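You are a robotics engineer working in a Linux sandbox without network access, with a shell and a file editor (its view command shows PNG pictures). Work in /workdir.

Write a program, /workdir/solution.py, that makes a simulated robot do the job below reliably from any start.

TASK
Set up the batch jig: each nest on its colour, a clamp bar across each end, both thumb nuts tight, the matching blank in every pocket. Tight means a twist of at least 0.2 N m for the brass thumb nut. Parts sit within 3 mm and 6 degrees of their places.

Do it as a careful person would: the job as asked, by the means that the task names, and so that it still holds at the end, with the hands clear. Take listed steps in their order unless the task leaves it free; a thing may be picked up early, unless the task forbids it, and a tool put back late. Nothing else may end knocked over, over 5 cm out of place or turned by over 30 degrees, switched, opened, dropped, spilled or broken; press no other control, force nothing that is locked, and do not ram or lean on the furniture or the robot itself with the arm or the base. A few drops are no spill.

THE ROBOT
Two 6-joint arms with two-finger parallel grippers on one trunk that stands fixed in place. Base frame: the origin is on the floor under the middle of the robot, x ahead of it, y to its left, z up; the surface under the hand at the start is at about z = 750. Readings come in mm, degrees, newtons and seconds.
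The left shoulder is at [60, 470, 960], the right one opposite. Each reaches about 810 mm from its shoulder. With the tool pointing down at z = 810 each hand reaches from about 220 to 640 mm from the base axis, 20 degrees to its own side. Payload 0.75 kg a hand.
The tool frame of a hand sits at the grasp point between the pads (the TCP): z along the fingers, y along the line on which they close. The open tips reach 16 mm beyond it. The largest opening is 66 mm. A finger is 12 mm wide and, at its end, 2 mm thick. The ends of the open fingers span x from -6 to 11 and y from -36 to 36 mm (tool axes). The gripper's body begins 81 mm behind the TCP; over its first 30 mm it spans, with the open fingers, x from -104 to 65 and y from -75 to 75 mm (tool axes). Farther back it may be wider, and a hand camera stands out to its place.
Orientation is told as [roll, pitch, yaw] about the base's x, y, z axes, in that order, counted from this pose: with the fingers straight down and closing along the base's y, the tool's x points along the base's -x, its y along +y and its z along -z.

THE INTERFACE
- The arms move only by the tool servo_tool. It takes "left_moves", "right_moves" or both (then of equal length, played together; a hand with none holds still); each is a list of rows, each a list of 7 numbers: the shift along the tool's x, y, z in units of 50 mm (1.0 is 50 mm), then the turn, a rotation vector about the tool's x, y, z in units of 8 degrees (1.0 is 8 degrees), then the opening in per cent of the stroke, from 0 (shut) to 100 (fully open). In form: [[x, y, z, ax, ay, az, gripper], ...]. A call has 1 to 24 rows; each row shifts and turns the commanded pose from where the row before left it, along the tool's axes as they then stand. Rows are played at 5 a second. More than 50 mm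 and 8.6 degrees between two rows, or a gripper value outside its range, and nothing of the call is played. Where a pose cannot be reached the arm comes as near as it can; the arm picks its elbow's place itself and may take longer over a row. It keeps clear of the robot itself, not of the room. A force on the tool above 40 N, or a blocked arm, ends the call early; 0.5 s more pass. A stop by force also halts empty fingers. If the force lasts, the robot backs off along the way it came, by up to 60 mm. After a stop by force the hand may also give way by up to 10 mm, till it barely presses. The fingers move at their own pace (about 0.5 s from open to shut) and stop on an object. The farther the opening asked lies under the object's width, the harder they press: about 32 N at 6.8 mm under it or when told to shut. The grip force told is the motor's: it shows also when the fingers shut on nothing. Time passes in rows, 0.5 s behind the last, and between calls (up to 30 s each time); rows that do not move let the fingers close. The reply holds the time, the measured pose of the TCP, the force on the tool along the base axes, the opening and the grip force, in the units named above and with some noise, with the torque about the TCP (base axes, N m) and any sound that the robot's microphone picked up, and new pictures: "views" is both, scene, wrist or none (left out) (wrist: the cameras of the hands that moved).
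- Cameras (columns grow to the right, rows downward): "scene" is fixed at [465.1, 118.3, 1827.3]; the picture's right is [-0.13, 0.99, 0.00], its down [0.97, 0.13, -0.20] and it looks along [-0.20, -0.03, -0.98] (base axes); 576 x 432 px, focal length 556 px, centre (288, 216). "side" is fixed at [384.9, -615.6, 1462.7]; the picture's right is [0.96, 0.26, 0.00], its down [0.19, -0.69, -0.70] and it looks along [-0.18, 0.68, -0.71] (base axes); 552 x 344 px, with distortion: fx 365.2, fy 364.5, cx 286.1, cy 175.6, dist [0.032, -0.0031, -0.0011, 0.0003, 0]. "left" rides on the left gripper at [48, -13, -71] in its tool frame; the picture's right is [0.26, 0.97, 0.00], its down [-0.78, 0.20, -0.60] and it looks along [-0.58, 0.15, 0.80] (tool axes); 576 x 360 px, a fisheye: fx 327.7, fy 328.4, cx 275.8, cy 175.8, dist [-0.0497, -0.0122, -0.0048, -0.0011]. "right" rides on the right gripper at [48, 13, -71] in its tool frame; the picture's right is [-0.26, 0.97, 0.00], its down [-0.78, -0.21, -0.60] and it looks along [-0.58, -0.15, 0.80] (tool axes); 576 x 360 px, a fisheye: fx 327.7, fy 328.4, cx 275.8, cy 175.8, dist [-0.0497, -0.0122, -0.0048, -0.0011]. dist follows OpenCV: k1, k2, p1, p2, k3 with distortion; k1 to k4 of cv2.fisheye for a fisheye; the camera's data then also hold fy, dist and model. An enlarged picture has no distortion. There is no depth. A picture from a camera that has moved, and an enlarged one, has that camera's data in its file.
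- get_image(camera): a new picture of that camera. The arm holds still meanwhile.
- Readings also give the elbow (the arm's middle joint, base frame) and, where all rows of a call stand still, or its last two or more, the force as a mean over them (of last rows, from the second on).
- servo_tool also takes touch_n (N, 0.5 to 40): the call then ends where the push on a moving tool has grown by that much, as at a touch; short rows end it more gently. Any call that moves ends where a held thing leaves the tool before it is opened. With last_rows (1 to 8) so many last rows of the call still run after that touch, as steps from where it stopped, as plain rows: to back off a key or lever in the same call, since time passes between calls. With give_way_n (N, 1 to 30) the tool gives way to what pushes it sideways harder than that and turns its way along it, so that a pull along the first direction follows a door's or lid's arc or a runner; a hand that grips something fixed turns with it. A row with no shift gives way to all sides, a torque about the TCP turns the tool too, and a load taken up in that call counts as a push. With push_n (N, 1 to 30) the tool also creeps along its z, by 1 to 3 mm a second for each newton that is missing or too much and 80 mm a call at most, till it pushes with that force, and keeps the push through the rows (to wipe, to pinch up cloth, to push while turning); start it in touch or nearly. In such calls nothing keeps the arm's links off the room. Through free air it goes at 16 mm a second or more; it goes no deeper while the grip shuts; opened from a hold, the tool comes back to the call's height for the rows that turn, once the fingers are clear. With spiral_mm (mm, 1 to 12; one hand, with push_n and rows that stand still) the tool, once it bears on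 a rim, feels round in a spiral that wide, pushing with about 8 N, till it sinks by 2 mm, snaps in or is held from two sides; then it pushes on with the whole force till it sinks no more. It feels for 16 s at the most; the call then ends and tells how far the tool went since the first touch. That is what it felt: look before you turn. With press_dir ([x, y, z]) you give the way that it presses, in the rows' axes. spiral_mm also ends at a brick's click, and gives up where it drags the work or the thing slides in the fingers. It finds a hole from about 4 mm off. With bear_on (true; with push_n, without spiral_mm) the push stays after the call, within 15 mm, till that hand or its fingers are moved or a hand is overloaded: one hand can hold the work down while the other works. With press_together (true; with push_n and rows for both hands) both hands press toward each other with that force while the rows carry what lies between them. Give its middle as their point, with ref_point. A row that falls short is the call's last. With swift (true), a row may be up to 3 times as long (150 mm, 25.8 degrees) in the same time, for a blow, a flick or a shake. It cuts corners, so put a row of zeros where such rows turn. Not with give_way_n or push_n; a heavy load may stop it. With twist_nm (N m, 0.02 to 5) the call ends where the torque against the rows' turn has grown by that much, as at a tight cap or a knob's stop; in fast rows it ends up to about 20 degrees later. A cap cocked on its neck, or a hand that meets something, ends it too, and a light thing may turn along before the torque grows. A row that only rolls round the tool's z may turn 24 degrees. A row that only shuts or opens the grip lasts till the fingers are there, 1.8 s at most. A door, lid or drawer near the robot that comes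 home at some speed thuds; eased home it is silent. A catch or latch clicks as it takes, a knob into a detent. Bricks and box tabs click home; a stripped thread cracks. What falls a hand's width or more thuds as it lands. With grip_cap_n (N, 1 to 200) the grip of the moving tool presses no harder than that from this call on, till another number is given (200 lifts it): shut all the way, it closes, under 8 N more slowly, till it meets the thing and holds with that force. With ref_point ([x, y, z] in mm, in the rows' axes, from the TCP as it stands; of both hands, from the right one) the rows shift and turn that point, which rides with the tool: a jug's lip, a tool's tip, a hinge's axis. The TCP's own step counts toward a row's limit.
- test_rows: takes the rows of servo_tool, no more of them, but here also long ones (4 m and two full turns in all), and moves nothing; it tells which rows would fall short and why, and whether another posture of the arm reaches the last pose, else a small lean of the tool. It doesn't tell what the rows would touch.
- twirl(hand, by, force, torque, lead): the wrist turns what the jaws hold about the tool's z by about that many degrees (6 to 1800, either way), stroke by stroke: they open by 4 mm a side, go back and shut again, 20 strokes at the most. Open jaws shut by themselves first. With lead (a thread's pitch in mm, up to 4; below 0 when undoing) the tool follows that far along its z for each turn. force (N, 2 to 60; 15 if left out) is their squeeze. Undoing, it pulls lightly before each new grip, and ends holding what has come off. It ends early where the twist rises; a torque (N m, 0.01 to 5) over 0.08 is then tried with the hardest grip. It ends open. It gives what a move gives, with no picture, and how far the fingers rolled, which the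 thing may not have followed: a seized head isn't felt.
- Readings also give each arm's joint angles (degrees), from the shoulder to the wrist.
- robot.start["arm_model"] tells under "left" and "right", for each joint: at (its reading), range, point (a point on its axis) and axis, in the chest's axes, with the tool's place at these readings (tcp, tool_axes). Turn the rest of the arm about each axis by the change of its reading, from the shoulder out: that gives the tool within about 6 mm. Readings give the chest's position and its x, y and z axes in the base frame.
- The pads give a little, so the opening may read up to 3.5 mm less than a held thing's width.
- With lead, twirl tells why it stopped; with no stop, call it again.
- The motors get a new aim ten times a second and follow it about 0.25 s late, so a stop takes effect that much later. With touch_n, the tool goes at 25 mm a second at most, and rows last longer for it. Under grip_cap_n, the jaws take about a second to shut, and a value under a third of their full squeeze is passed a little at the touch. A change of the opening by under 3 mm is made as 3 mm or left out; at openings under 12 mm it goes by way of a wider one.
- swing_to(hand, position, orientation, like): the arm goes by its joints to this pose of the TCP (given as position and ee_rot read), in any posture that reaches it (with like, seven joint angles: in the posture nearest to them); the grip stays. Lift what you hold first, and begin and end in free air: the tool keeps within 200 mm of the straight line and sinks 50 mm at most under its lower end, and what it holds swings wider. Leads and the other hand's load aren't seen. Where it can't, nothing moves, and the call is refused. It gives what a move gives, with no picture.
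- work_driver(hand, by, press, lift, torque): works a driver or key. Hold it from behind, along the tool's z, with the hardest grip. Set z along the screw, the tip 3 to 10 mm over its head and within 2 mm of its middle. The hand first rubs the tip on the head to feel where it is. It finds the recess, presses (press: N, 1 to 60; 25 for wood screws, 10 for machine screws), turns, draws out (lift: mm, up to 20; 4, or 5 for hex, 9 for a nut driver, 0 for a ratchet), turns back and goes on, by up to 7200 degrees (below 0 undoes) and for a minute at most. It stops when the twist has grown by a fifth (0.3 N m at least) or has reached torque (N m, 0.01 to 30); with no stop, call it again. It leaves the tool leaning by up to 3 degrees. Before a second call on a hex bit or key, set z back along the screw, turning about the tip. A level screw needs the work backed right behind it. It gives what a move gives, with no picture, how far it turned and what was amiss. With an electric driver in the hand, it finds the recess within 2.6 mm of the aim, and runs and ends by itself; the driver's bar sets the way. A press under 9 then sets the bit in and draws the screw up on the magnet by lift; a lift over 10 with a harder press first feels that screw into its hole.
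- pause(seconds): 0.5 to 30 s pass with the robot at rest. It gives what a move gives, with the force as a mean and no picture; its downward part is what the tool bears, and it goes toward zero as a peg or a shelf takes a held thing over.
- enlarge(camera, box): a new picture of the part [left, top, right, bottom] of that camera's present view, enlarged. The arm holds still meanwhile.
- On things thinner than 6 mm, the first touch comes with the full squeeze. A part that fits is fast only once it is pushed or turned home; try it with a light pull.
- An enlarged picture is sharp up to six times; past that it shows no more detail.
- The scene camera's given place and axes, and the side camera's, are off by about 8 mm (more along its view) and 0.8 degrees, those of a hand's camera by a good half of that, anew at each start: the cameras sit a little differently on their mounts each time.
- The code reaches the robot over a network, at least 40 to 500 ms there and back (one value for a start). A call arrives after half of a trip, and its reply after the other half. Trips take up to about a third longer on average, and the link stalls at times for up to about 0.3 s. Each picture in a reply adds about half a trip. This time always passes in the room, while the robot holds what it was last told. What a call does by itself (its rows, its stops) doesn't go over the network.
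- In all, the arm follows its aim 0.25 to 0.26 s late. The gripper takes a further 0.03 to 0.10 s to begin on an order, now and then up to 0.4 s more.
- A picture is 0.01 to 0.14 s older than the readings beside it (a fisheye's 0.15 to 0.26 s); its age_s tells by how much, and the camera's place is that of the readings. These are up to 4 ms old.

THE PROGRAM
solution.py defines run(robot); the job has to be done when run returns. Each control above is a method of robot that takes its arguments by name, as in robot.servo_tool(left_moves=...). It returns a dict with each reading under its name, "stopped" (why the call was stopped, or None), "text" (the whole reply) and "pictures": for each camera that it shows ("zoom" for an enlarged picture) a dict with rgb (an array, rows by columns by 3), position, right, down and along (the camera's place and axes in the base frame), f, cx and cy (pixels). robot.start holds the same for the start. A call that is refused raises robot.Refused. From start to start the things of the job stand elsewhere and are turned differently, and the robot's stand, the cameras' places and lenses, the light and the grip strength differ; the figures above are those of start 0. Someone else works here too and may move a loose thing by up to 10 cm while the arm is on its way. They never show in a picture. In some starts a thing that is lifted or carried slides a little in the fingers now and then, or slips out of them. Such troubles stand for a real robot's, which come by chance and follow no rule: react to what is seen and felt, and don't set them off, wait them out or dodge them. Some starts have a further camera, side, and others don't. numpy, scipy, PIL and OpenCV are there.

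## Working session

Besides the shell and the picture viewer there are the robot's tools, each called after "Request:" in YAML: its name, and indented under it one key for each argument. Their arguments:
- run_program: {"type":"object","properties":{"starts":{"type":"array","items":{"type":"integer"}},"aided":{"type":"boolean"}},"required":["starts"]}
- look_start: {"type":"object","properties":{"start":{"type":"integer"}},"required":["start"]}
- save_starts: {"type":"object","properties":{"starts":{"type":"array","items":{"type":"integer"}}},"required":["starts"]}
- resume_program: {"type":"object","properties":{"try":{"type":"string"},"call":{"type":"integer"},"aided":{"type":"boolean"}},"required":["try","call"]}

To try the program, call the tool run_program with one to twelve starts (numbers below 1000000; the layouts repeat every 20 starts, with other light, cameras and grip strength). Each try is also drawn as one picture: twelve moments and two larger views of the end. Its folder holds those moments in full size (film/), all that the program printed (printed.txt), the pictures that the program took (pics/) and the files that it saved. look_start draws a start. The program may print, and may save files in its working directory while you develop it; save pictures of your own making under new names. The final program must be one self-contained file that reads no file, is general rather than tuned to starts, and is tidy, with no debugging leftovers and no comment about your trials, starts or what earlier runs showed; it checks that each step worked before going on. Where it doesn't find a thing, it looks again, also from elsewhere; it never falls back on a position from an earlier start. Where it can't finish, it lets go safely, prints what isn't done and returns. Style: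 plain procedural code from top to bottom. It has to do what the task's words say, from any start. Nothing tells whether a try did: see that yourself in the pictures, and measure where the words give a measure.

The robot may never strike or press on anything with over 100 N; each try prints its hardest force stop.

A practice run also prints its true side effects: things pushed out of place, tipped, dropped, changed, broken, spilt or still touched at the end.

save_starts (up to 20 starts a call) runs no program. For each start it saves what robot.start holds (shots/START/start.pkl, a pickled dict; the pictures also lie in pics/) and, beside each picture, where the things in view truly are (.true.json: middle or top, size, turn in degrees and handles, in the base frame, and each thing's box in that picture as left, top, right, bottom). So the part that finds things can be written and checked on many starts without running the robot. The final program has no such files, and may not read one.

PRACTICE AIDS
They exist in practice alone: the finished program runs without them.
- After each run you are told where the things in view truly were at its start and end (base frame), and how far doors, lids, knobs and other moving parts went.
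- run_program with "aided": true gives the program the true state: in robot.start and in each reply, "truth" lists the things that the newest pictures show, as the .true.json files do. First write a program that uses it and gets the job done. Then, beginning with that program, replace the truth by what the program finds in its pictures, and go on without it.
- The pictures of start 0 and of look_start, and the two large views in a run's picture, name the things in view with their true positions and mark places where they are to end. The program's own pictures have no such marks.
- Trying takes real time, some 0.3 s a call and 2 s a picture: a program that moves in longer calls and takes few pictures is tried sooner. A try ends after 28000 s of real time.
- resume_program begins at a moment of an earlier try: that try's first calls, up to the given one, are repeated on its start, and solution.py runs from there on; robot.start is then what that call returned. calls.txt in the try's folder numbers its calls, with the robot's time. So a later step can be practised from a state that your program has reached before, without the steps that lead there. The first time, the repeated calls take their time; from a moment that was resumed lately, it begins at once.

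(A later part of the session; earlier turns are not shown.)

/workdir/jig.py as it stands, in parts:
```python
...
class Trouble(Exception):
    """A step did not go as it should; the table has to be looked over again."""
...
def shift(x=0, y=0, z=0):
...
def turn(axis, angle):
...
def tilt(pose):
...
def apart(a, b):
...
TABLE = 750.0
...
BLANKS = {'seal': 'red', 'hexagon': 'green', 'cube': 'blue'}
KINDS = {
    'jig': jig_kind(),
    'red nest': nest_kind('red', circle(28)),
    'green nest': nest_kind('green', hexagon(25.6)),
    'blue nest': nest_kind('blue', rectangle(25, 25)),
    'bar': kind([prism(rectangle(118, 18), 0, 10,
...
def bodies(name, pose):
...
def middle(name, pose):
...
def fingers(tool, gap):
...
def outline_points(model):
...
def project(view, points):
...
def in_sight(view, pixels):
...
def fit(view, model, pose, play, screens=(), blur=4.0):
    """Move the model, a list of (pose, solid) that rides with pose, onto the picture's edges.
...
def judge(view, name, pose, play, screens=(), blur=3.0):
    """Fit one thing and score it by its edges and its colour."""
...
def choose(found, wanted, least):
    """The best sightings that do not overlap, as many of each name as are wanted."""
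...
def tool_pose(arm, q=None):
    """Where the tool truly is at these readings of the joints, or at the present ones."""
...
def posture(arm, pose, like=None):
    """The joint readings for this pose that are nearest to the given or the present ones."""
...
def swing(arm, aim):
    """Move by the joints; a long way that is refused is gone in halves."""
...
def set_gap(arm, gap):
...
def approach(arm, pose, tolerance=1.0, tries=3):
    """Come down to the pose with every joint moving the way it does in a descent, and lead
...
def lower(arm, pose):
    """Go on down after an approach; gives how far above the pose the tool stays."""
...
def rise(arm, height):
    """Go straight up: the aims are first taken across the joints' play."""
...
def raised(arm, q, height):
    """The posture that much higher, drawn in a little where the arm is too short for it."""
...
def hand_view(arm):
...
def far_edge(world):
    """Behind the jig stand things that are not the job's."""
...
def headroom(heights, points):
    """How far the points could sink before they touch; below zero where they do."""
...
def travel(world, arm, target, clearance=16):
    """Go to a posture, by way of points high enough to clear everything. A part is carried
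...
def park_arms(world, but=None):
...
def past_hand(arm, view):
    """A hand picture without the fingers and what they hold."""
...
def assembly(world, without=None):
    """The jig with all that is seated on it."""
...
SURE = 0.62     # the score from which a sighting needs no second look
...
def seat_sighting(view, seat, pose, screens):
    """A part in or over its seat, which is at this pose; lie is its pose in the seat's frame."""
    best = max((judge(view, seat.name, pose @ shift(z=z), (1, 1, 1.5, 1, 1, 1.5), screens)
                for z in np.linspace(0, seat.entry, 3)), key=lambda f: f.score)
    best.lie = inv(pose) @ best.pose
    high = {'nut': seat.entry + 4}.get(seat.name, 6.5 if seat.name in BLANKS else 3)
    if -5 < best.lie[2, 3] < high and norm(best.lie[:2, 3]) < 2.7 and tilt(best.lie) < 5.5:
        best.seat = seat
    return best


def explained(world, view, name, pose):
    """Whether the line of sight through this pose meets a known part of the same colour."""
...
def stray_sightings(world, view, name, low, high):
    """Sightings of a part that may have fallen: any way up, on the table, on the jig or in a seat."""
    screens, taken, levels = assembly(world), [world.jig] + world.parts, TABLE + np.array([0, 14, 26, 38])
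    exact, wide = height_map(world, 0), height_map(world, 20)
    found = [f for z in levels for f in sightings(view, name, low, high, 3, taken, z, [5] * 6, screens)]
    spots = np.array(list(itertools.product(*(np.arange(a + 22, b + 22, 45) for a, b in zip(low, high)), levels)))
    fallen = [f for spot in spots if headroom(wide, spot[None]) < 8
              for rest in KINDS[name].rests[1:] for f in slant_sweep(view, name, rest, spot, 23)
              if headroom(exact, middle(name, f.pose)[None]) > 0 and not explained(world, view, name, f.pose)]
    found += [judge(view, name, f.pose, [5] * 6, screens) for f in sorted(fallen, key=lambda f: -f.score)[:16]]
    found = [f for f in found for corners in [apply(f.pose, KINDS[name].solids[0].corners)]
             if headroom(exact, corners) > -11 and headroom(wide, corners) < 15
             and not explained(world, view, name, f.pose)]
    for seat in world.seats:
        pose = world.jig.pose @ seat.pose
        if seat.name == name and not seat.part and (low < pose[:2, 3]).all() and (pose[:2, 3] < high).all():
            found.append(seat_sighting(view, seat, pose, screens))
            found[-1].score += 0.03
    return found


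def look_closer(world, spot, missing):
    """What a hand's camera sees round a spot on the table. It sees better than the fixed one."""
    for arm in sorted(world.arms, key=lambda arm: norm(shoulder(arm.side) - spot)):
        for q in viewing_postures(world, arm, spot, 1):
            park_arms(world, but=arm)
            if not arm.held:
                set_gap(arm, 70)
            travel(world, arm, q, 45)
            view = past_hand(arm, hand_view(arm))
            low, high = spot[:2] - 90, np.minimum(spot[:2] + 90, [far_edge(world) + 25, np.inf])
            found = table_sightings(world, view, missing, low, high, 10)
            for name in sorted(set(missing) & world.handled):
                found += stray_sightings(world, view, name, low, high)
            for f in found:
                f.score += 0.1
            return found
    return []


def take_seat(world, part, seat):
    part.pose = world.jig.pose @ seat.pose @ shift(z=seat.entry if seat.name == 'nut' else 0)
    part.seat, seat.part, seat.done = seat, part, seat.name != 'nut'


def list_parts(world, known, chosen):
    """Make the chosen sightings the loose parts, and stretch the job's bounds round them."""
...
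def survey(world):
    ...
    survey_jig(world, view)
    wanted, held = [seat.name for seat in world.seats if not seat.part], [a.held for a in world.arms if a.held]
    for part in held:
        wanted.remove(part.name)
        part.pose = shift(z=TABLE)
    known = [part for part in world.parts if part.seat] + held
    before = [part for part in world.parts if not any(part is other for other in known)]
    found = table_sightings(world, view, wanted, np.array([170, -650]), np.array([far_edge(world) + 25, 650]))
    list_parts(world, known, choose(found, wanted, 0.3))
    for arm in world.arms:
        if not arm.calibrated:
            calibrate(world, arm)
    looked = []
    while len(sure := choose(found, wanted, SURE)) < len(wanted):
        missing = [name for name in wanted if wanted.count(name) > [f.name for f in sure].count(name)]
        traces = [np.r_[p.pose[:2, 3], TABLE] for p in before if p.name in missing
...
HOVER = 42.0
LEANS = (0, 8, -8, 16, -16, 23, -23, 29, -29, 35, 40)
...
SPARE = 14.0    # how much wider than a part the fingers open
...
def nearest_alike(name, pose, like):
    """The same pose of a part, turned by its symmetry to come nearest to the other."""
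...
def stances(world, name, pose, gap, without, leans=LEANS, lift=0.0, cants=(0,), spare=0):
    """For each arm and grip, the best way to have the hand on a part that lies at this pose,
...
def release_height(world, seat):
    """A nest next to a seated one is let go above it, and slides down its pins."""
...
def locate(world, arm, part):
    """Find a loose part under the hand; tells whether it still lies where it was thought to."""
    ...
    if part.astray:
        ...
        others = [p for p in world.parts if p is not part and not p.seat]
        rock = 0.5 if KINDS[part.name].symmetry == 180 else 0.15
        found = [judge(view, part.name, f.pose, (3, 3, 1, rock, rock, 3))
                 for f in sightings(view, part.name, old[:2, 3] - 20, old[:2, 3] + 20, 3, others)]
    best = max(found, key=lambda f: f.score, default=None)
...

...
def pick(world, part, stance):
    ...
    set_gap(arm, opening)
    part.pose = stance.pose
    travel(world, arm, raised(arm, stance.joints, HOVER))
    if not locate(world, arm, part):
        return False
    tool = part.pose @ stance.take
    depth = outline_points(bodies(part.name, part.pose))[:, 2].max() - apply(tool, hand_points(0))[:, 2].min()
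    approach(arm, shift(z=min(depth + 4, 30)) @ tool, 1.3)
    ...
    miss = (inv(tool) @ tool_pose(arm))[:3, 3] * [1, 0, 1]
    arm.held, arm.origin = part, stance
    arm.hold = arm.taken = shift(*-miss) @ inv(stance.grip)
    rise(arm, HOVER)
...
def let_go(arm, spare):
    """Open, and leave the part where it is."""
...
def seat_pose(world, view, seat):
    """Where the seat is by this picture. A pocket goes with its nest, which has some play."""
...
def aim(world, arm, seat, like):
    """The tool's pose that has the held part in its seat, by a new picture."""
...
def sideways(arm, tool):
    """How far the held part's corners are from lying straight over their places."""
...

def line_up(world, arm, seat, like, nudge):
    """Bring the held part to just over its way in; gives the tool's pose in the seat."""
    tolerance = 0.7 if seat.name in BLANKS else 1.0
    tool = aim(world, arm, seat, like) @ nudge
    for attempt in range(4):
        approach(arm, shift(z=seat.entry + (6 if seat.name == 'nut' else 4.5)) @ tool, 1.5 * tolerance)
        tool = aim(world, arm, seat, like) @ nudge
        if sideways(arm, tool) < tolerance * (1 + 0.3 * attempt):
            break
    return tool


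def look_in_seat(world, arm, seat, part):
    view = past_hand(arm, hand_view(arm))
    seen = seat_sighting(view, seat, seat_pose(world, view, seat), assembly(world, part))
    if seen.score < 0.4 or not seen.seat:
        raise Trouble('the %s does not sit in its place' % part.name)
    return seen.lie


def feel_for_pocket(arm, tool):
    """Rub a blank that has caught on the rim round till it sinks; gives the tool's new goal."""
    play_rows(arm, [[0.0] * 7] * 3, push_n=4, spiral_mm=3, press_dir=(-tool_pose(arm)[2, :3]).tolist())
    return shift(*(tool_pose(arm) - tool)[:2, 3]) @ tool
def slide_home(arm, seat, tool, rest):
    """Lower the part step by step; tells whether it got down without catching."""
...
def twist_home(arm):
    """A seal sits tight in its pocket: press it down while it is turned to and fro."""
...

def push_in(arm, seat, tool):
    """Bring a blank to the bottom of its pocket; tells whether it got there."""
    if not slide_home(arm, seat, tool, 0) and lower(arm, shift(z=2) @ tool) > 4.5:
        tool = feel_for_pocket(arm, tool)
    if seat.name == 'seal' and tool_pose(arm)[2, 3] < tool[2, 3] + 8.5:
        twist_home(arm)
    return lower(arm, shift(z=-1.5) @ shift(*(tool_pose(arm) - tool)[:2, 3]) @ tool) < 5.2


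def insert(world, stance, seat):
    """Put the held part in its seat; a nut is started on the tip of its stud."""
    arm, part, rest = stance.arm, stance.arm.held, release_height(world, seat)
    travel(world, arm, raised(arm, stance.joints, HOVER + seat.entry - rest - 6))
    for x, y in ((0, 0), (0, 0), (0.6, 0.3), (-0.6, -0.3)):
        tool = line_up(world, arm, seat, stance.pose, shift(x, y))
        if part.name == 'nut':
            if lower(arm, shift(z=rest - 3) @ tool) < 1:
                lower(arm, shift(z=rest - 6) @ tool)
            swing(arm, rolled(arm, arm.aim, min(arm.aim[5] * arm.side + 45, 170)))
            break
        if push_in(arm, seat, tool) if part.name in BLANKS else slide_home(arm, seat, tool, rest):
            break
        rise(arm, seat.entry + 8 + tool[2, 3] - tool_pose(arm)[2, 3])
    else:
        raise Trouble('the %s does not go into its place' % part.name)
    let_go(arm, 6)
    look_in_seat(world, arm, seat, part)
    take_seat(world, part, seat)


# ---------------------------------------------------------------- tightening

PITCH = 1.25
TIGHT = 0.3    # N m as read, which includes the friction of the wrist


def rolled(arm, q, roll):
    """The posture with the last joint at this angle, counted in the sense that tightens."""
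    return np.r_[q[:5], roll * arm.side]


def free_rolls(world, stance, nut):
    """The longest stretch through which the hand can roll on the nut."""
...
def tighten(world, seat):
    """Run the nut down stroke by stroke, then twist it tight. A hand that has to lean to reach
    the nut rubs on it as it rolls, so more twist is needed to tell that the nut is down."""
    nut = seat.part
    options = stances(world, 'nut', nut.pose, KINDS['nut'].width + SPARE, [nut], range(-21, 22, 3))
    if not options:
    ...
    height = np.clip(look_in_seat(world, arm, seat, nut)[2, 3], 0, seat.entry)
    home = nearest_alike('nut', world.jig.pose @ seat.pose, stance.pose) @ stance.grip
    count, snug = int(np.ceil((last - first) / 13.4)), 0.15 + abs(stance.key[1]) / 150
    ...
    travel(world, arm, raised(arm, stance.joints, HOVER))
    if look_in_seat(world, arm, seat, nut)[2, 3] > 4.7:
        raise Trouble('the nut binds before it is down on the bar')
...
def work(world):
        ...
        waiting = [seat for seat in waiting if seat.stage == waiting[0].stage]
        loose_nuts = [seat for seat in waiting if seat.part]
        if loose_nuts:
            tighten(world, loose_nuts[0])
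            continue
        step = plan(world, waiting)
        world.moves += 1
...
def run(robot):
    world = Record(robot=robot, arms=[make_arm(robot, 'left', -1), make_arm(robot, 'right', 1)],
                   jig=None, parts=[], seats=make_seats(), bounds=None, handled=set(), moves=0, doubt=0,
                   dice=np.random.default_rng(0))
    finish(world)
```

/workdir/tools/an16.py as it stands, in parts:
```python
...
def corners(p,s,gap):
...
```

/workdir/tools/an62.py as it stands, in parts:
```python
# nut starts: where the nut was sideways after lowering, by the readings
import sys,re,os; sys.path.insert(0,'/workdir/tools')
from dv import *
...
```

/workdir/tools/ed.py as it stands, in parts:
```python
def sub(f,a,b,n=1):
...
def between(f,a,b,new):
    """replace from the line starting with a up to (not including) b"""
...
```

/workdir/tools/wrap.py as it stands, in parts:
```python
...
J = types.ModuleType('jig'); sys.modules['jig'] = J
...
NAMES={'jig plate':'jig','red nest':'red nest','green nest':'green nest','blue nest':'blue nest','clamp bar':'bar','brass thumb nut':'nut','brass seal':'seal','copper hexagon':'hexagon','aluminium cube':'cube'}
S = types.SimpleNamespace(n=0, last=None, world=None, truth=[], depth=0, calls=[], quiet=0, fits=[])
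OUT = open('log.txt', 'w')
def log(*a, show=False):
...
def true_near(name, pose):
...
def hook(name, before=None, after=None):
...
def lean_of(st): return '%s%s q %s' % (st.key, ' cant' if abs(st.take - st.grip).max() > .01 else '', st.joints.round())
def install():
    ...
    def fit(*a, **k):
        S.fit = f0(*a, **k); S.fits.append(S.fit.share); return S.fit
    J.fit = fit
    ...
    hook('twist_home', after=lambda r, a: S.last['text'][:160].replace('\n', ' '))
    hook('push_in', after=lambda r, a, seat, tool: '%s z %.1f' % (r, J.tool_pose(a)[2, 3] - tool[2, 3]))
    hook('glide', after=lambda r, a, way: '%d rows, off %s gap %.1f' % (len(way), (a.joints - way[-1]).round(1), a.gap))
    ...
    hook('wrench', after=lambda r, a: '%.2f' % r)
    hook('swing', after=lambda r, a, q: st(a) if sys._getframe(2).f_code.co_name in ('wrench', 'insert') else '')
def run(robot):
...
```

View /workdir/view/a.png

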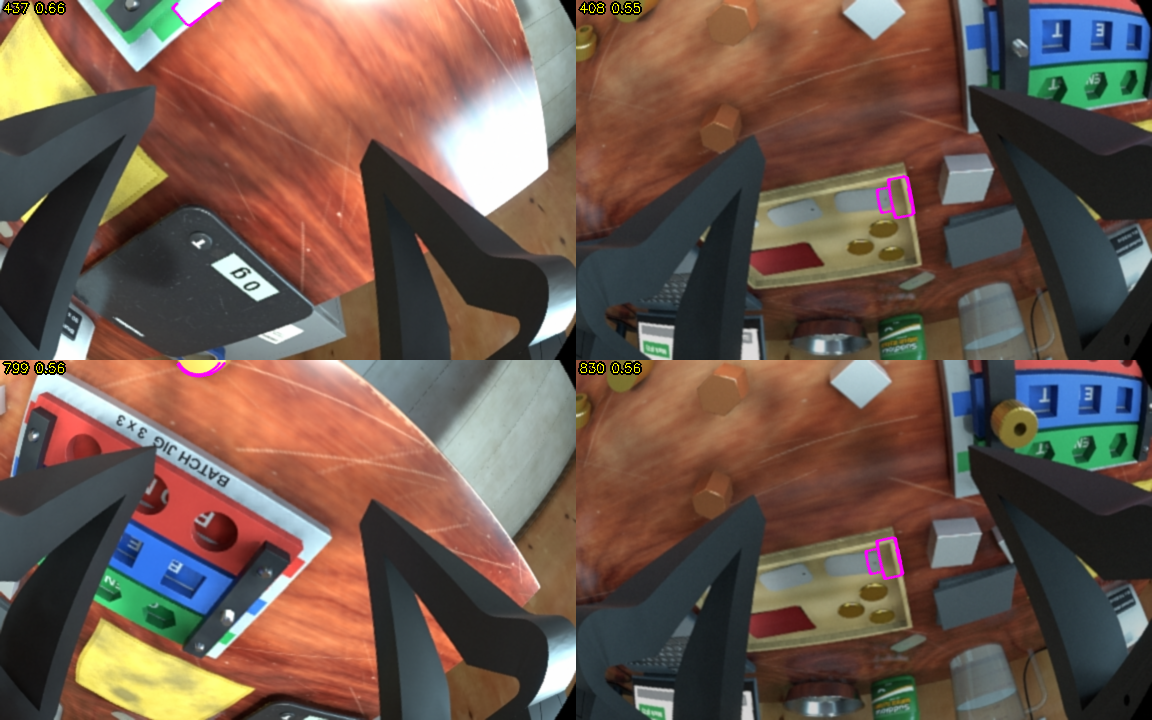

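```bash
cd /workdir; cat > /tmp/e1.py <<'E'
import sys; sys.path.insert(0,'/workdir/tools')
from ed import *
# survey
sub('f_survey.py',"""    high = {'nut': seat.entry + 4}.get(seat.name, 6.5 if seat.name in BLANKS else 3)
    if -5 < best.lie[2, 3] < high and norm(best.lie[:2, 3]) < 2.7 and tilt(best.lie) < 5.5:
""","""    high, askew = {'nut': (12, 5.5), 'seal': (9, 9)}.get(seat.name, (6.5 if seat.name in BLANKS else 3, 5.5))
    if -5 < best.lie[2, 3] < high and norm(best.lie[:2, 3]) < 2.7 and tilt(best.lie) < askew:
""")
sub('f_survey.py',"""             if headroom(exact, corners) > -11 and headroom(wide, corners) < 15
             and not explained(world, view, name, f.pose)]
""","""             if headroom(exact, corners) > -11 and headroom(wide, corners) < 15
             and (corners[:, 0].mean() < far_edge(world) or corners[:, 2].min() < TABLE + 8)
             and not explained(world, view, name, f.pose)]
""")
sub('f_survey.py',"""            for f in found:
                f.score += 0.1
            return found
""","""            for f in found:
                shown = in_sight(view, project(view, outline_points(bodies(f.name, f.pose)))).mean()
                f.score += 0.1 if shown > 0.75 or KINDS[f.name].symmetry == 180 else -0.2
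            return found
""")
sub('f_survey.py',"""    part.seat, seat.part, seat.done = seat, part, seat.name != 'nut'
""","""    part.seat, seat.part, seat.done = seat, part, seat.name not in ('nut', 'seal')
""")
sub('f_survey.py',"""    list_parts(world, known, choose(found, wanted, 0.3))
""","""    for f in found:
        if any(apart(f.pose, pose) < 25 for pose in world.misled):
            f.score = min(f.score, SURE)
    list_parts(world, known, choose(found, wanted, 0.3))
""")
sub('j_job.py',"handled=set(), moves=0, doubt=0,\n                   dice","handled=set(), misled=[],\n                   moves=0, doubt=0, dice")
# handling
sub('h_handle.py',"""        rock = 0.5 if KINDS[part.name].symmetry == 180 else 0.15
        found = [judge(view, part.name, f.pose, (3, 3, 1, rock, rock, 3))
""","""        play = (3, 3, 1, 0.5, 0.5, 3) if KINDS[part.name].symmetry == 180 else (3, 3, 0.7, 0.15, 0.15, 3)
        found = [judge(view, part.name, f.pose, play)
""")
sub('h_handle.py',"""    part.pose = stance.pose
    travel(world, arm, raised(arm, stance.joints, HOVER))
    if not locate(world, arm, part):
        return False
""","""    part.pose = stance.pose
    world.misled.append(part.pose)
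    travel(world, arm, raised(arm, stance.joints, HOVER))
    if not locate(world, arm, part):
        return False
""")
sub('h_handle.py',"""    arm.held, arm.origin = part, stance
""","""    world.misled.pop()
    arm.held, arm.origin = part, stance
""")
# seating
between('i_seat.py','def line_up','def feel_for_pocket','''def line_up(world, arm, seat, like, nudge):
    """Bring the held part to just over its way in; gives the tool's pose in the seat."""
    tolerance, over = 0.7 if seat.name in BLANKS else 1.0, 8 if seat.name == 'nut' else 4.5
    tool = aim(world, arm, seat, like) @ nudge
    for attempt in range(4):
        if tool_pose(arm)[2, 3] < tool[2, 3] + seat.entry + 2:
            rise(arm, 12)
        approach(arm, shift(z=seat.entry + over) @ tool, 1.5 * tolerance)
        tool = aim(world, arm, seat, like) @ nudge
        if sideways(arm, tool) < tolerance * (1 + 0.3 * attempt):
            break
    return tool


def look_in_seat(world, arm, seat, part):
    view = past_hand(arm, hand_view(arm))
    seen = seat_sighting(view, seat, seat_pose(world, view, seat), assembly(world, part))
    if seen.score < 0.4 or not seen.seat:
        raise Trouble('the %s does not sit in its place' % part.name)
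    return seen


''')
between('i_seat.py','def push_in','# ---------------------------------------------------------------- tightening','''def push_in(arm, seat, tool):
    """Bring a blank down its pocket; gives how high over the bottom it stays."""
    if not slide_home(arm, seat, tool, 0) and lower(arm, shift(z=2) @ tool) > 4.5:
        tool = feel_for_pocket(arm, tool)
        lower(arm, shift(z=2) @ tool)
    if seat.name == 'seal' and tool_pose(arm)[2, 3] < tool[2, 3] + 8.5:
        twist_home(arm)
    return lower(arm, shift(z=-1.5) @ shift(*(tool_pose(arm) - tool)[:2, 3]) @ tool) - 1.5


def rolled(arm, q, roll):
    """The posture with the last joint at this angle, counted in the sense that tightens."""
    return np.r_[q[:5], roll * arm.side]


def start_nut(world, arm, seat, tool):
    """Set the nut on the tip of its stud and give it a turn. Tells whether it then stands straight
    on the thread; if not, it is turned back, so that it can be lifted off."""
    lower(arm, shift(z=seat.entry + 2) @ tool)
    if lower(arm, shift(z=seat.entry - 3.5) @ tool) < 1:
        lower(arm, shift(z=seat.entry - 6.5) @ tool)
    roll = arm.aim[5] * arm.side
    swing(arm, rolled(arm, arm.aim, min(roll + 45, 170)))
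    view = hand_view(arm)
    place = seat_pose(world, past_hand(arm, view), seat)
    seen = max((fit(view, bodies('nut', pose), pose, (1.5, 1.5, 1.5, 3, 3, 0.1), fingers(tool_pose(arm), arm.gap))
                for pose in (place @ shift(z=seat.entry - 1), tool_pose(arm) @ arm.hold)), key=lambda f: f.share)
    lie = inv(place) @ seen.pose
    if norm(lie[:2, 3]) < 1.8 and tilt(lie) < 5:
        return True
    swing(arm, rolled(arm, arm.aim, max(roll - 20, -170)))
    return False


def insert(world, stance, seat):
    """Put the held part in its seat; a nut is started on the tip of its stud."""
    arm, part, rest = stance.arm, stance.arm.held, release_height(world, seat)
    travel(world, arm, raised(arm, stance.joints, HOVER + seat.entry - rest - 6))
    for x, y in ((0, 0), (0, 0), (0.6, 0.3), (-0.6, -0.3)):
        tool = line_up(world, arm, seat, stance.pose, shift(x, y))
        if part.name == 'nut':
            entered = start_nut(world, arm, seat, tool)
        elif part.name in BLANKS:
            high = push_in(arm, seat, tool)
            entered = high < (7 if part.name == 'seal' else 5)
        else:
            entered = slide_home(arm, seat, tool, rest)
        if entered:
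            break
        rise(arm, seat.entry + 10 + tool[2, 3] - tool_pose(arm)[2, 3])
    else:
        raise Trouble('the %s does not go into its place' % part.name)
    let_go(arm, 6)
    seen = look_in_seat(world, arm, seat, part)
    take_seat(world, part, seat)
    if part.name == 'seal':
        seat.done = high < 1.2 and sits_flat(seen)


def sits_flat(seen):
    return seen.lie[2, 3] < 4.5 and tilt(seen.lie) < 2.8


def hover_over(world, seat, opening, leans):
    """Bring the hand that has to lean least over a part on the jig; gives its stance."""
    options = stances(world, seat.name, seat.part.pose, opening, [seat.part], leans)
    if not options:
        raise Trouble('no hand reaches the %s on the jig' % seat.name)
    stance = min(options.values(), key=lambda option: option.cost + abs(option.key[1]) / 4)
    park_arms(world, but=stance.arm)
    set_gap(stance.arm, opening)
    travel(world, stance.arm, raised(stance.arm, stance.joints, HOVER))
    return stance


def press_seal(world, seat):
    """Take a seal that may stand high or askew in its pocket anew, and twist it home."""
    opening = KINDS['seal'].width + 7
    stance = hover_over(world, seat, opening, LEANS)
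    arm = stance.arm
    seen = look_in_seat(world, arm, seat, seat.part)
    for _ in range(3):
        foot = shift(*(middle('seal', seen.pose) - middle('seal', seat.part.pose))[:2], max(seen.lie[2, 3], 0) + 1)
        tool = foot @ nearest_alike('seal', seat.part.pose, stance.pose) @ stance.grip
        approach(arm, shift(z=16) @ tool, 1.3)
        if lower(arm, tool) > 4:
            raise Trouble('something is in the way of the fingers at the seal')
        set_gap(arm, 0)
        arm.hold = inv(stance.grip)
        twist_home(arm)
        set_gap(arm, opening)
        rise(arm, HOVER)
        seen = look_in_seat(world, arm, seat, seat.part)
        if sits_flat(seen):
            break
    if seen.lie[2, 3] > 6 or tilt(seen.lie) > 5.5:
        raise Trouble('the seal does not go home')
    seat.done = True


''')
between('i_seat.py','def rolled(arm, q, roll):\n    """The posture with the last joint at this angle, counted in the sense that tightens."""\n    return np.r_[q[:5], roll * arm.side]\n\n\ndef free_rolls','def free_rolls','')
between('i_seat.py',"    nut = seat.part\n    options","    home = nearest_alike","""    nut, stance = seat.part, hover_over(world, seat, KINDS['nut'].width + SPARE, range(-21, 22, 3))
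    arm, (first, last) = stance.arm, free_rolls(world, stance, nut)
    height = np.clip(look_in_seat(world, arm, seat, nut).lie[2, 3], 0, seat.entry)
""")
sub('i_seat.py',"if look_in_seat(world, arm, seat, nut)[2, 3] > 4.7:","if look_in_seat(world, arm, seat, nut).lie[2, 3] > 4.7:")
sub('j_job.py',"""        loose_nuts = [seat for seat in waiting if seat.part]
        if loose_nuts:
            tighten(world, loose_nuts[0])
            continue
""","""        begun = [seat for seat in waiting if seat.part]
        if begun:
            (tighten if begun[0].name == 'nut' else press_seal)(world, begun[0])
            continue
""")
# wrapper
sub('/workdir/tools/wrap.py',"hook('push_in', after=lambda r, a, seat, tool: '%s z %.1f' % (r, J.tool_pose(a)[2, 3] - tool[2, 3]))",
"""hook('push_in', after=lambda r, a, seat, tool: '%s z %.1f' % (r < 5, J.tool_pose(a)[2, 3] - tool[2, 3]))
    def sn(r, w, a, seat, tool):
        pl = np.linalg.inv(w.jig.pose @ seat.pose)
        return '%s %s %s' % (r, ' | '.join('%.2f %s t%.1f' % (f.share, (pl @ f.pose)[:3, 3], J.tilt(pl @ f.pose)) for f in S.all_fits[-2:]), true_near('nut', w.jig.pose @ seat.pose))
    hook('start_nut', after=sn); hook('press_seal', checkpoint, lambda r, *a: 'done')
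    hook('hover_over', after=lambda r, *a: lean_of(r))""")
sub('/workdir/tools/wrap.py',"S.fits.append(S.fit.share);","S.fits.append(S.fit.share); S.all_fits = S.all_fits[-3:] + [S.fit];")
sub('/workdir/tools/wrap.py',"quiet=0, fits=[])","quiet=0, fits=[], all_fits=[])")
sub('/workdir/tools/wrap.py',"in ('wrench', 'insert')","in ('wrench', 'start_nut')")
E
python /tmp/e1.py && python tools/build.py && python -m pyflakes jig.py; sed -n '/^# ---.* tightening/,/^def take_nut/p' src/i_seat.py | head -20
```

```text
# ---------------------------------------------------------------- tightening

PITCH = 1.25
TIGHT = 0.3    # N m as read, which includes the friction of the wrist


def free_rolls(world, stance, nut):
    """The longest stretch through which the hand can roll on the nut."""
    arm, heights = stance.arm, height_map(world, 3, [nut])
    points, runs = hand_points(KINDS['nut'].width + SPARE), [[]]
    for roll in range(-160, 161, 10):
        tool = shift(z=-7) @ tool_pose(arm, rolled(arm, stance.joints, roll))
        if abs(tool[2, 1]) < 0.2 and headroom(heights, apply(tool, points)) > 0:
            runs[-1].append(roll)
        else:
            runs.append([])
    run = max(runs, key=len)
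    if len(run) < 4:
        raise Trouble('there is no room to turn the nut')
    return run[0], run[-1]
python3.13: No module named pyflakes
```

```bash
cd /workdir; cat > /tmp/e2.py <<'E'
import sys; sys.path.insert(0,'/workdir/tools')
from ed import *
sub('i_seat.py',"""        foot = shift(*(middle('seal', seen.pose) - middle('seal', seat.part.pose))[:2], max(seen.lie[2, 3], 0) + 1)
        tool = foot @ nearest_alike('seal', seat.part.pose, stance.pose) @ stance.grip
""","""        pocket = nearest_alike('seal', seen.pose @ inv(seen.lie), stance.pose)
        tool = shift(z=max(seen.lie[2, 3], 0) + 1) @ pocket @ stance.grip
""")
sub('i_seat.py',"opening = KINDS['seal'].width + 7","opening = KINDS['seal'].width + 9")
E
python /tmp/e2.py && python tools/build.py
cat > dev/e20.py <<'E'
import sys; sys.path.insert(0,'/workdir/tools')
import wrap; from wrap import J, log, S, true_near
import numpy as np
from jig import *
def tz(arm,name='seal'):
    return true_near(name,tool_pose(arm)@arm.hold)
def fresh(): S.truth=S.last.get('truth',S.truth)
state=dict(seal=0,nut=0,spoil=False)
th=J.twist_home
def twist_home(arm):
    fresh(); log('BEFORE',tz(arm),tool_pose(arm)[:3,3])
    if arm.held:
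        mode=state['seal']%3; state['seal']+=1; log('MODE',mode)
        if mode==0: return
        way=tool_pose(arm)[:3,0 if mode==1 else 1]*[1,1,0]; way/=np.linalg.norm(way)
        J.swing(arm,J.posture(arm,shift(*(9*way))@tool_pose(arm))+arm.lead)
    th(arm); fresh(); log('AFTER',tz(arm),tool_pose(arm)[:3,3])
J.twist_home=twist_home
ins=J.insert
def insert(world,stance,seat):
    ins(world,stance,seat)
    if seat.name=='seal': seat.done=False
    if seat.name=='nut': seat.done=True
J.insert=insert
sn=J.start_nut
def start_nut(world,arm,seat,tool):
    k=state['nut']; state['nut']+=1
    if k==0:
        a=np.random.default_rng(int(world.jig.pose[1,3])%100).random()*6.28
        tool=shift(2.4*np.cos(a),2.4*np.sin(a))@tool; log('OFFSET NUT')
    r=sn(world,arm,seat,tool); fresh(); log('NUT',r,tz(arm,'nut'))
    if r and k and not state['spoil']:
        state['spoil']=True; log('FALSE ALARM')
        J.swing(arm,J.rolled(arm,arm.aim,arm.aim[5]*arm.side-65)); return False
    return r
J.start_nut=start_nut
def work0(world,w=J.work):
    for s in world.seats:
        if s.name not in('red nest','seal','nut'): s.done=True
    w(world)
J.work=work0; J.inspect=lambda w:None
run=wrap.run
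E
cp dev/e20.py solution.py
```

```text
(no output)
```

Request:
run_program:
  starts: [1,5,9,16,19,6]
  aided: true

```text
start 1: the program ran to its end; ended at 503 s after 380 calls; force stops 0; side effects: none; picture: runs/035_start1/film.png
truly, at the start (base frame, mm): jig plate middle [440.0, 140.0, 771.0], turned -90.0 degrees; red nest middle [409.0, 384.0, 755.0], turned 8.0 degrees; brass seal middle [327.0, -40.0, 762.0], turned 34.0 degrees; brass seal middle [499.0, -139.0, 762.0], turned 53.0 degrees; brass seal middle [345.0, -177.0, 762.0], turned 103.0 degrees; blue nest middle [388.0, 463.0, 755.0], turned -1.0 degrees; aluminium cube middle [325.0, 119.0, 762.0], turned 9.0 degrees; aluminium cube middle [315.0, -95.0, 762.0], turned 129.0 degrees; aluminium cube middle [411.0, -31.0, 762.0], turned 81.0 degrees; green nest middle [420.0, 312.0, 755.0], turned 0.0 degrees; copper hexagon middle [312.0, 254.0, 762.0], turned -27.0 degrees; copper hexagon middle [408.0, -111.0, 762.0], turned 160.0 degrees; copper hexagon middle [361.0, -264.0, 762.0], turned 65.0 degrees; clamp bar middle [466.0, -194.0, 755.0], turned 7.0 degrees; clamp bar middle [463.0, -295.0, 755.0], turned 44.0 degrees; brass thumb nut middle [289.0, -144.0, 760.0], turned -163.0 degrees
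truly, at the end (base frame, mm): jig plate middle [440.0, 140.0, 771.0], turned -90.0 degrees; red nest middle [395.0, 139.0, 769.0], turned -90.0 degrees; brass seal middle [395.0, 186.0, 776.0], turned -38.0 degrees; brass seal middle [395.0, 92.0, 776.0], turned 118.0 degrees; brass seal middle [395.0, 139.0, 776.0], turned 119.0 degrees; blue nest middle [388.0, 463.0, 755.0], turned -1.0 degrees; aluminium cube middle [325.0, 119.0, 762.0], turned 9.0 degrees; aluminium cube middle [315.0, -95.0, 762.0], turned 129.0 degrees; aluminium cube middle [411.0, -31.0, 762.0], turned 81.0 degrees; green nest middle [420.0, 312.0, 755.0], turned 0.0 degrees; copper hexagon middle [312.0, 254.0, 762.0], turned -27.0 degrees; copper hexagon middle [408.0, -111.0, 762.0], turned 160.0 degrees; copper hexagon middle [361.0, -264.0, 762.0], turned 65.0 degrees; clamp bar middle [466.0, -194.0, 755.0], turned 7.0 degrees; clamp bar middle [463.0, -295.0, 755.0], turned 44.0 degrees; brass thumb nut middle [440.0, 224.0, 802.0], turned 34.0 degrees
 379  503.0 END done 16/16 real 866s cpu 31s

start 5: the program ran to its end; ended at 646 s after 463 calls; force stops 0; side effects: none; picture: runs/035_start5/film.png
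truly, at the start (base frame, mm): jig plate middle [540.0, 40.0, 771.0], turned -90.0 degrees; red nest middle [528.0, 290.0, 755.0], turned 1.0 degrees; brass seal middle [546.0, -190.0, 762.0], turned 145.0 degrees; brass seal middle [415.0, 142.0, 762.0], turned -108.0 degrees; brass seal middle [467.0, -175.0, 762.0], turned 37.0 degrees; blue nest middle [502.0, 377.0, 755.0], turned 176.0 degrees; aluminium cube middle [415.0, -17.0, 762.0], turned -13.0 degrees; aluminium cube middle [439.0, -274.0, 762.0], turned -36.0 degrees; aluminium cube middle [413.0, 57.0, 762.0], turned -11.0 degrees; green nest middle [511.0, 209.0, 755.0], turned -1.0 degrees; copper hexagon middle [583.0, -486.0, 762.0], turned 24.0 degrees; copper hexagon middle [399.0, -95.0, 762.0], turned 166.0 degrees; copper hexagon middle [494.0, -246.0, 762.0], turned -3.0 degrees; clamp bar middle [526.0, -332.0, 755.0], turned -5.0 degrees; clamp bar middle [465.0, -388.0, 755.0], turned -179.0 degrees; brass thumb nut middle [414.0, -174.0, 760.0], turned -156.0 degrees
truly, at the end (base frame, mm): jig plate middle [540.0, 40.0, 771.0], turned -90.0 degrees; red nest middle [495.0, 40.0, 769.0], turned 90.0 degrees; brass seal middle [496.0, -8.0, 776.0], turned 179.0 degrees; brass seal middle [496.0, 39.0, 776.0], turned -113.0 degrees; brass seal middle [496.0, 86.0, 776.0], turned -66.0 degrees; blue nest middle [502.0, 377.0, 755.0], turned 176.0 degrees; aluminium cube middle [415.0, -17.0, 762.0], turned -13.0 degrees; aluminium cube middle [439.0, -274.0, 762.0], turned -36.0 degrees; aluminium cube middle [413.0, 57.0, 762.0], turned -11.0 degrees; green nest middle [511.0, 209.0, 755.0], turned -1.0 degrees; copper hexagon middle [583.0, -486.0, 762.0], turned 24.0 degrees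; copper hexagon middle [399.0, -95.0, 762.0], turned 166.0 degrees; copper hexagon middle [494.0, -246.0, 762.0], turned -3.0 degrees; clamp bar middle [526.0, -332.0, 755.0], turned -5.0 degrees; clamp bar middle [465.0, -388.0, 755.0], turned -179.0 degrees; brass thumb nut middle [540.0, -44.0, 802.0], turned 107.0 degrees
 463  645.5 END done 16/16 real 961s cpu 33s

start 9: the program ran to its end; ended at 591 s after 528 calls; force stops 0; side effects: none; picture: runs/035_start9/film.png
truly, at the start (base frame, mm): jig plate middle [490.0, 140.0, 771.0], turned -90.0 degrees; red nest middle [477.0, 380.0, 755.0], turned 3.0 degrees; brass seal middle [396.0, -156.0, 762.0], turned -164.0 degrees; brass seal middle [360.0, 127.0, 762.0], turned -50.0 degrees; brass seal middle [396.0, -362.0, 762.0], turned 155.0 degrees; blue nest middle [473.0, 460.0, 755.0], turned 1.0 degrees; aluminium cube middle [383.0, -24.0, 762.0], turned 39.0 degrees; aluminium cube middle [373.0, 48.0, 762.0], turned -163.0 degrees; aluminium cube middle [460.0, -23.0, 762.0], turned -59.0 degrees; green nest middle [476.0, 316.0, 755.0], turned -1.0 degrees; copper hexagon middle [512.0, -145.0, 762.0], turned 100.0 degrees; copper hexagon middle [343.0, -93.0, 762.0], turned -139.0 degrees; copper hexagon middle [441.0, -101.0, 762.0], turned -10.0 degrees; clamp bar middle [516.0, -194.0, 755.0], turned 3.0 degrees; clamp bar middle [502.0, -307.0, 755.0], turned -50.0 degrees; brass thumb nut middle [492.0, -77.0, 760.0], turned -45.0 degrees
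truly, at the end (base frame, mm): jig plate middle [490.0, 140.0, 771.0], turned -90.0 degrees; red nest middle [445.0, 139.0, 769.0], turned -90.0 degrees; brass seal middle [445.0, 186.0, 776.0], turned -113.0 degrees; brass seal middle [445.0, 92.0, 776.0], turned 6.0 degrees; brass seal middle [445.0, 140.0, 776.0], turned -157.0 degrees; blue nest middle [473.0, 460.0, 755.0], turned 1.0 degrees; aluminium cube middle [383.0, -24.0, 762.0], turned 39.0 degrees; aluminium cube middle [373.0, 48.0, 762.0], turned -163.0 degrees; aluminium cube middle [460.0, -23.0, 762.0], turned -59.0 degrees; green nest middle [476.0, 316.0, 755.0], turned -1.0 degrees; copper hexagon middle [512.0, -145.0, 762.0], turned 100.0 degrees; copper hexagon middle [343.0, -93.0, 762.0], turned -139.0 degrees; copper hexagon middle [441.0, -101.0, 762.0], turned -10.0 degrees; clamp bar middle [516.0, -194.0, 755.0], turned 3.0 degrees; clamp bar middle [502.0, -307.0, 755.0], turned -50.0 degrees; brass thumb nut middle [490.0, 56.0, 802.0], turned -37.0 degrees
 528  590.8 END done 16/16 real 885s cpu 57s

start 16: the program ran to its end; ended at 494 s after 391 calls; force stops 0; side effects: none; picture: runs/035_start16/film.png
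truly, at the start (base frame, mm): jig plate middle [440.0, 190.0, 771.0], turned -90.0 degrees; red nest middle [414.0, 429.0, 755.0], turned 7.0 degrees; brass seal middle [389.0, -10.0, 762.0], turned -2.0 degrees; brass seal middle [372.0, -75.0, 762.0], turned -53.0 degrees; brass seal middle [323.0, 139.0, 762.0], turned 24.0 degrees; blue nest middle [427.0, 513.0, 755.0], turned -3.0 degrees; aluminium cube middle [312.0, -54.0, 762.0], turned 134.0 degrees; aluminium cube middle [309.0, 206.0, 762.0], turned -32.0 degrees; aluminium cube middle [369.0, -213.0, 762.0], turned 135.0 degrees; green nest middle [438.0, 343.0, 755.0], turned 2.0 degrees; copper hexagon middle [508.0, 1.0, 762.0], turned -165.0 degrees; copper hexagon middle [294.0, -1.0, 762.0], turned 136.0 degrees; copper hexagon middle [444.0, 27.0, 762.0], turned 110.0 degrees; clamp bar middle [473.0, -97.0, 755.0], turned -110.0 degrees; clamp bar middle [510.0, -288.0, 755.0], turned -102.0 degrees; brass thumb nut middle [294.0, -143.0, 760.0], turned 178.0 degrees
truly, at the end (base frame, mm): jig plate middle [440.0, 190.0, 771.0], turned -90.0 degrees; red nest middle [395.0, 190.0, 769.0], turned -90.0 degrees; brass seal middle [376.0, -104.0, 764.0], turned 80.0 degrees; brass seal middle [372.0, -75.0, 762.0], turned -53.0 degrees; brass seal middle [323.0, 139.0, 762.0], turned 24.0 degrees; blue nest middle [427.0, 513.0, 755.0], turned -3.0 degrees; aluminium cube middle [316.0, -48.0, 762.0], turned 157.0 degrees; aluminium cube middle [309.0, 206.0, 762.0], turned -32.0 degrees; aluminium cube middle [369.0, -213.0, 762.0], turned 135.0 degrees; green nest middle [438.0, 343.0, 755.0], turned 2.0 degrees; copper hexagon middle [508.0, 1.0, 762.0], turned -165.0 degrees; copper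 hexagon middle [346.0, -167.0, 762.0], turned 47.0 degrees; copper hexagon middle [444.0, 27.0, 762.0], turned 110.0 degrees; clamp bar middle [473.0, -97.0, 755.0], turned -110.0 degrees; clamp bar middle [510.0, -288.0, 755.0], turned -102.0 degrees; brass thumb nut middle [440.0, 274.0, 802.0], turned 96.0 degrees
 391  494.1 END done 12/16 real 651s cpu 117s

start 19: the program ran to its end; ended at 508 s after 417 calls; force stops 0; side effects: none; picture: runs/035_start19/film.png
truly, at the start (base frame, mm): jig plate middle [490.0, -10.0, 771.0], turned -90.0 degrees; red nest middle [442.0, 235.0, 755.0], turned 4.0 degrees; brass seal middle [362.0, -44.0, 762.0], turned -93.0 degrees; brass seal middle [403.0, -365.0, 762.0], turned -108.0 degrees; brass seal middle [499.0, -528.0, 762.0], turned 42.0 degrees; blue nest middle [458.0, 321.0, 755.0], turned 6.0 degrees; aluminium cube middle [347.0, 72.0, 762.0], turned 130.0 degrees; aluminium cube middle [427.0, -199.0, 762.0], turned -32.0 degrees; aluminium cube middle [364.0, -218.0, 762.0], turned 3.0 degrees; green nest middle [462.0, 163.0, 755.0], turned -1.0 degrees; copper hexagon middle [367.0, -438.0, 762.0], turned 172.0 degrees; copper hexagon middle [449.0, -272.0, 762.0], turned -14.0 degrees; copper hexagon middle [541.0, -196.0, 762.0], turned 100.0 degrees; clamp bar middle [510.0, -347.0, 755.0], turned -5.0 degrees; clamp bar middle [512.0, -390.0, 755.0], turned -4.0 degrees; brass thumb nut middle [375.0, -148.0, 760.0], turned -62.0 degrees
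truly, at the end (base frame, mm): jig plate middle [490.0, -10.0, 771.0], turned -90.0 degrees; red nest middle [445.0, -10.0, 769.0], turned 90.0 degrees; brass seal middle [445.0, 37.0, 776.0], turned -91.0 degrees; brass seal middle [445.0, -57.0, 776.0], turned -47.0 degrees; brass seal middle [445.0, -10.0, 776.0], turned 93.0 degrees; blue nest middle [458.0, 321.0, 755.0], turned 6.0 degrees; aluminium cube middle [347.0, 72.0, 762.0], turned 130.0 degrees; aluminium cube middle [427.0, -199.0, 762.0], turned -32.0 degrees; aluminium cube middle [364.0, -218.0, 762.0], turned 3.0 degrees; green nest middle [462.0, 163.0, 755.0], turned -1.0 degrees; copper hexagon middle [367.0, -438.0, 762.0], turned 172.0 degrees; copper hexagon middle [449.0, -272.0, 762.0], turned -14.0 degrees; copper hexagon middle [541.0, -196.0, 762.0], turned 100.0 degrees; clamp bar middle [510.0, -347.0, 755.0], turned -5.0 degrees; clamp bar middle [512.0, -390.0, 755.0], turned -4.0 degrees; brass thumb nut middle [489.0, 74.0, 802.0], turned -27.0 degrees
 416  507.6 END done 16/16 real 808s cpu 40s

start 6: the program ran to its end; ended at 565 s after 414 calls; force stops 0; side effects: none; picture: runs/035_start6/film.png
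truly, at the start (base frame, mm): jig plate middle [469.0, 116.0, 771.0], turned 2.0 degrees; red nest middle [455.0, 335.0, 755.0], turned -7.0 degrees; brass seal middle [418.0, -68.0, 762.0], turned -79.0 degrees; brass seal middle [385.0, -340.0, 762.0], turned 84.0 degrees; brass seal middle [561.0, -76.0, 762.0], turned -124.0 degrees; blue nest middle [444.0, 431.0, 755.0], turned 2.0 degrees; aluminium cube middle [410.0, -113.0, 762.0], turned -178.0 degrees; aluminium cube middle [361.0, -89.0, 762.0], turned 17.0 degrees; aluminium cube middle [556.0, -12.0, 762.0], turned -40.0 degrees; green nest middle [457.0, 237.0, 755.0], turned 1.0 degrees; copper hexagon middle [443.0, -178.0, 762.0], turned -109.0 degrees; copper hexagon middle [492.0, -118.0, 762.0], turned 67.0 degrees; copper hexagon middle [523.0, -183.0, 762.0], turned -118.0 degrees; clamp bar middle [418.0, -255.0, 755.0], turned -10.0 degrees; clamp bar middle [550.0, -397.0, 755.0], turned -122.0 degrees; brass thumb nut middle [356.0, -192.0, 760.0], turned -21.0 degrees
truly, at the end (base frame, mm): jig plate middle [469.0, 116.0, 771.0], turned 2.0 degrees; red nest middle [471.0, 71.0, 769.0], turned 2.0 degrees; brass seal middle [518.0, 72.0, 776.0], turned -45.0 degrees; brass seal middle [424.0, 69.0, 776.0], turned -97.0 degrees; brass seal middle [471.0, 70.0, 776.0], turned -134.0 degrees; blue nest middle [444.0, 431.0, 755.0], turned 2.0 degrees; aluminium cube middle [410.0, -113.0, 762.0], turned -178.0 degrees; aluminium cube middle [361.0, -89.0, 762.0], turned 17.0 degrees; aluminium cube middle [556.0, -12.0, 762.0], turned -40.0 degrees; green nest middle [457.0, 237.0, 755.0], turned 1.0 degrees; copper hexagon middle [443.0, -178.0, 762.0], turned -109.0 degrees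; copper hexagon middle [492.0, -118.0, 762.0], turned 67.0 degrees; copper hexagon middle [523.0, -183.0, 762.0], turned -118.0 degrees; clamp bar middle [418.0, -255.0, 755.0], turned -10.0 degrees; clamp bar middle [550.0, -397.0, 755.0], turned -122.0 degrees; brass thumb nut middle [385.0, 114.0, 802.0], turned -175.0 degrees
 414  565.2 END done 16/16 real 921s cpu 38s
```

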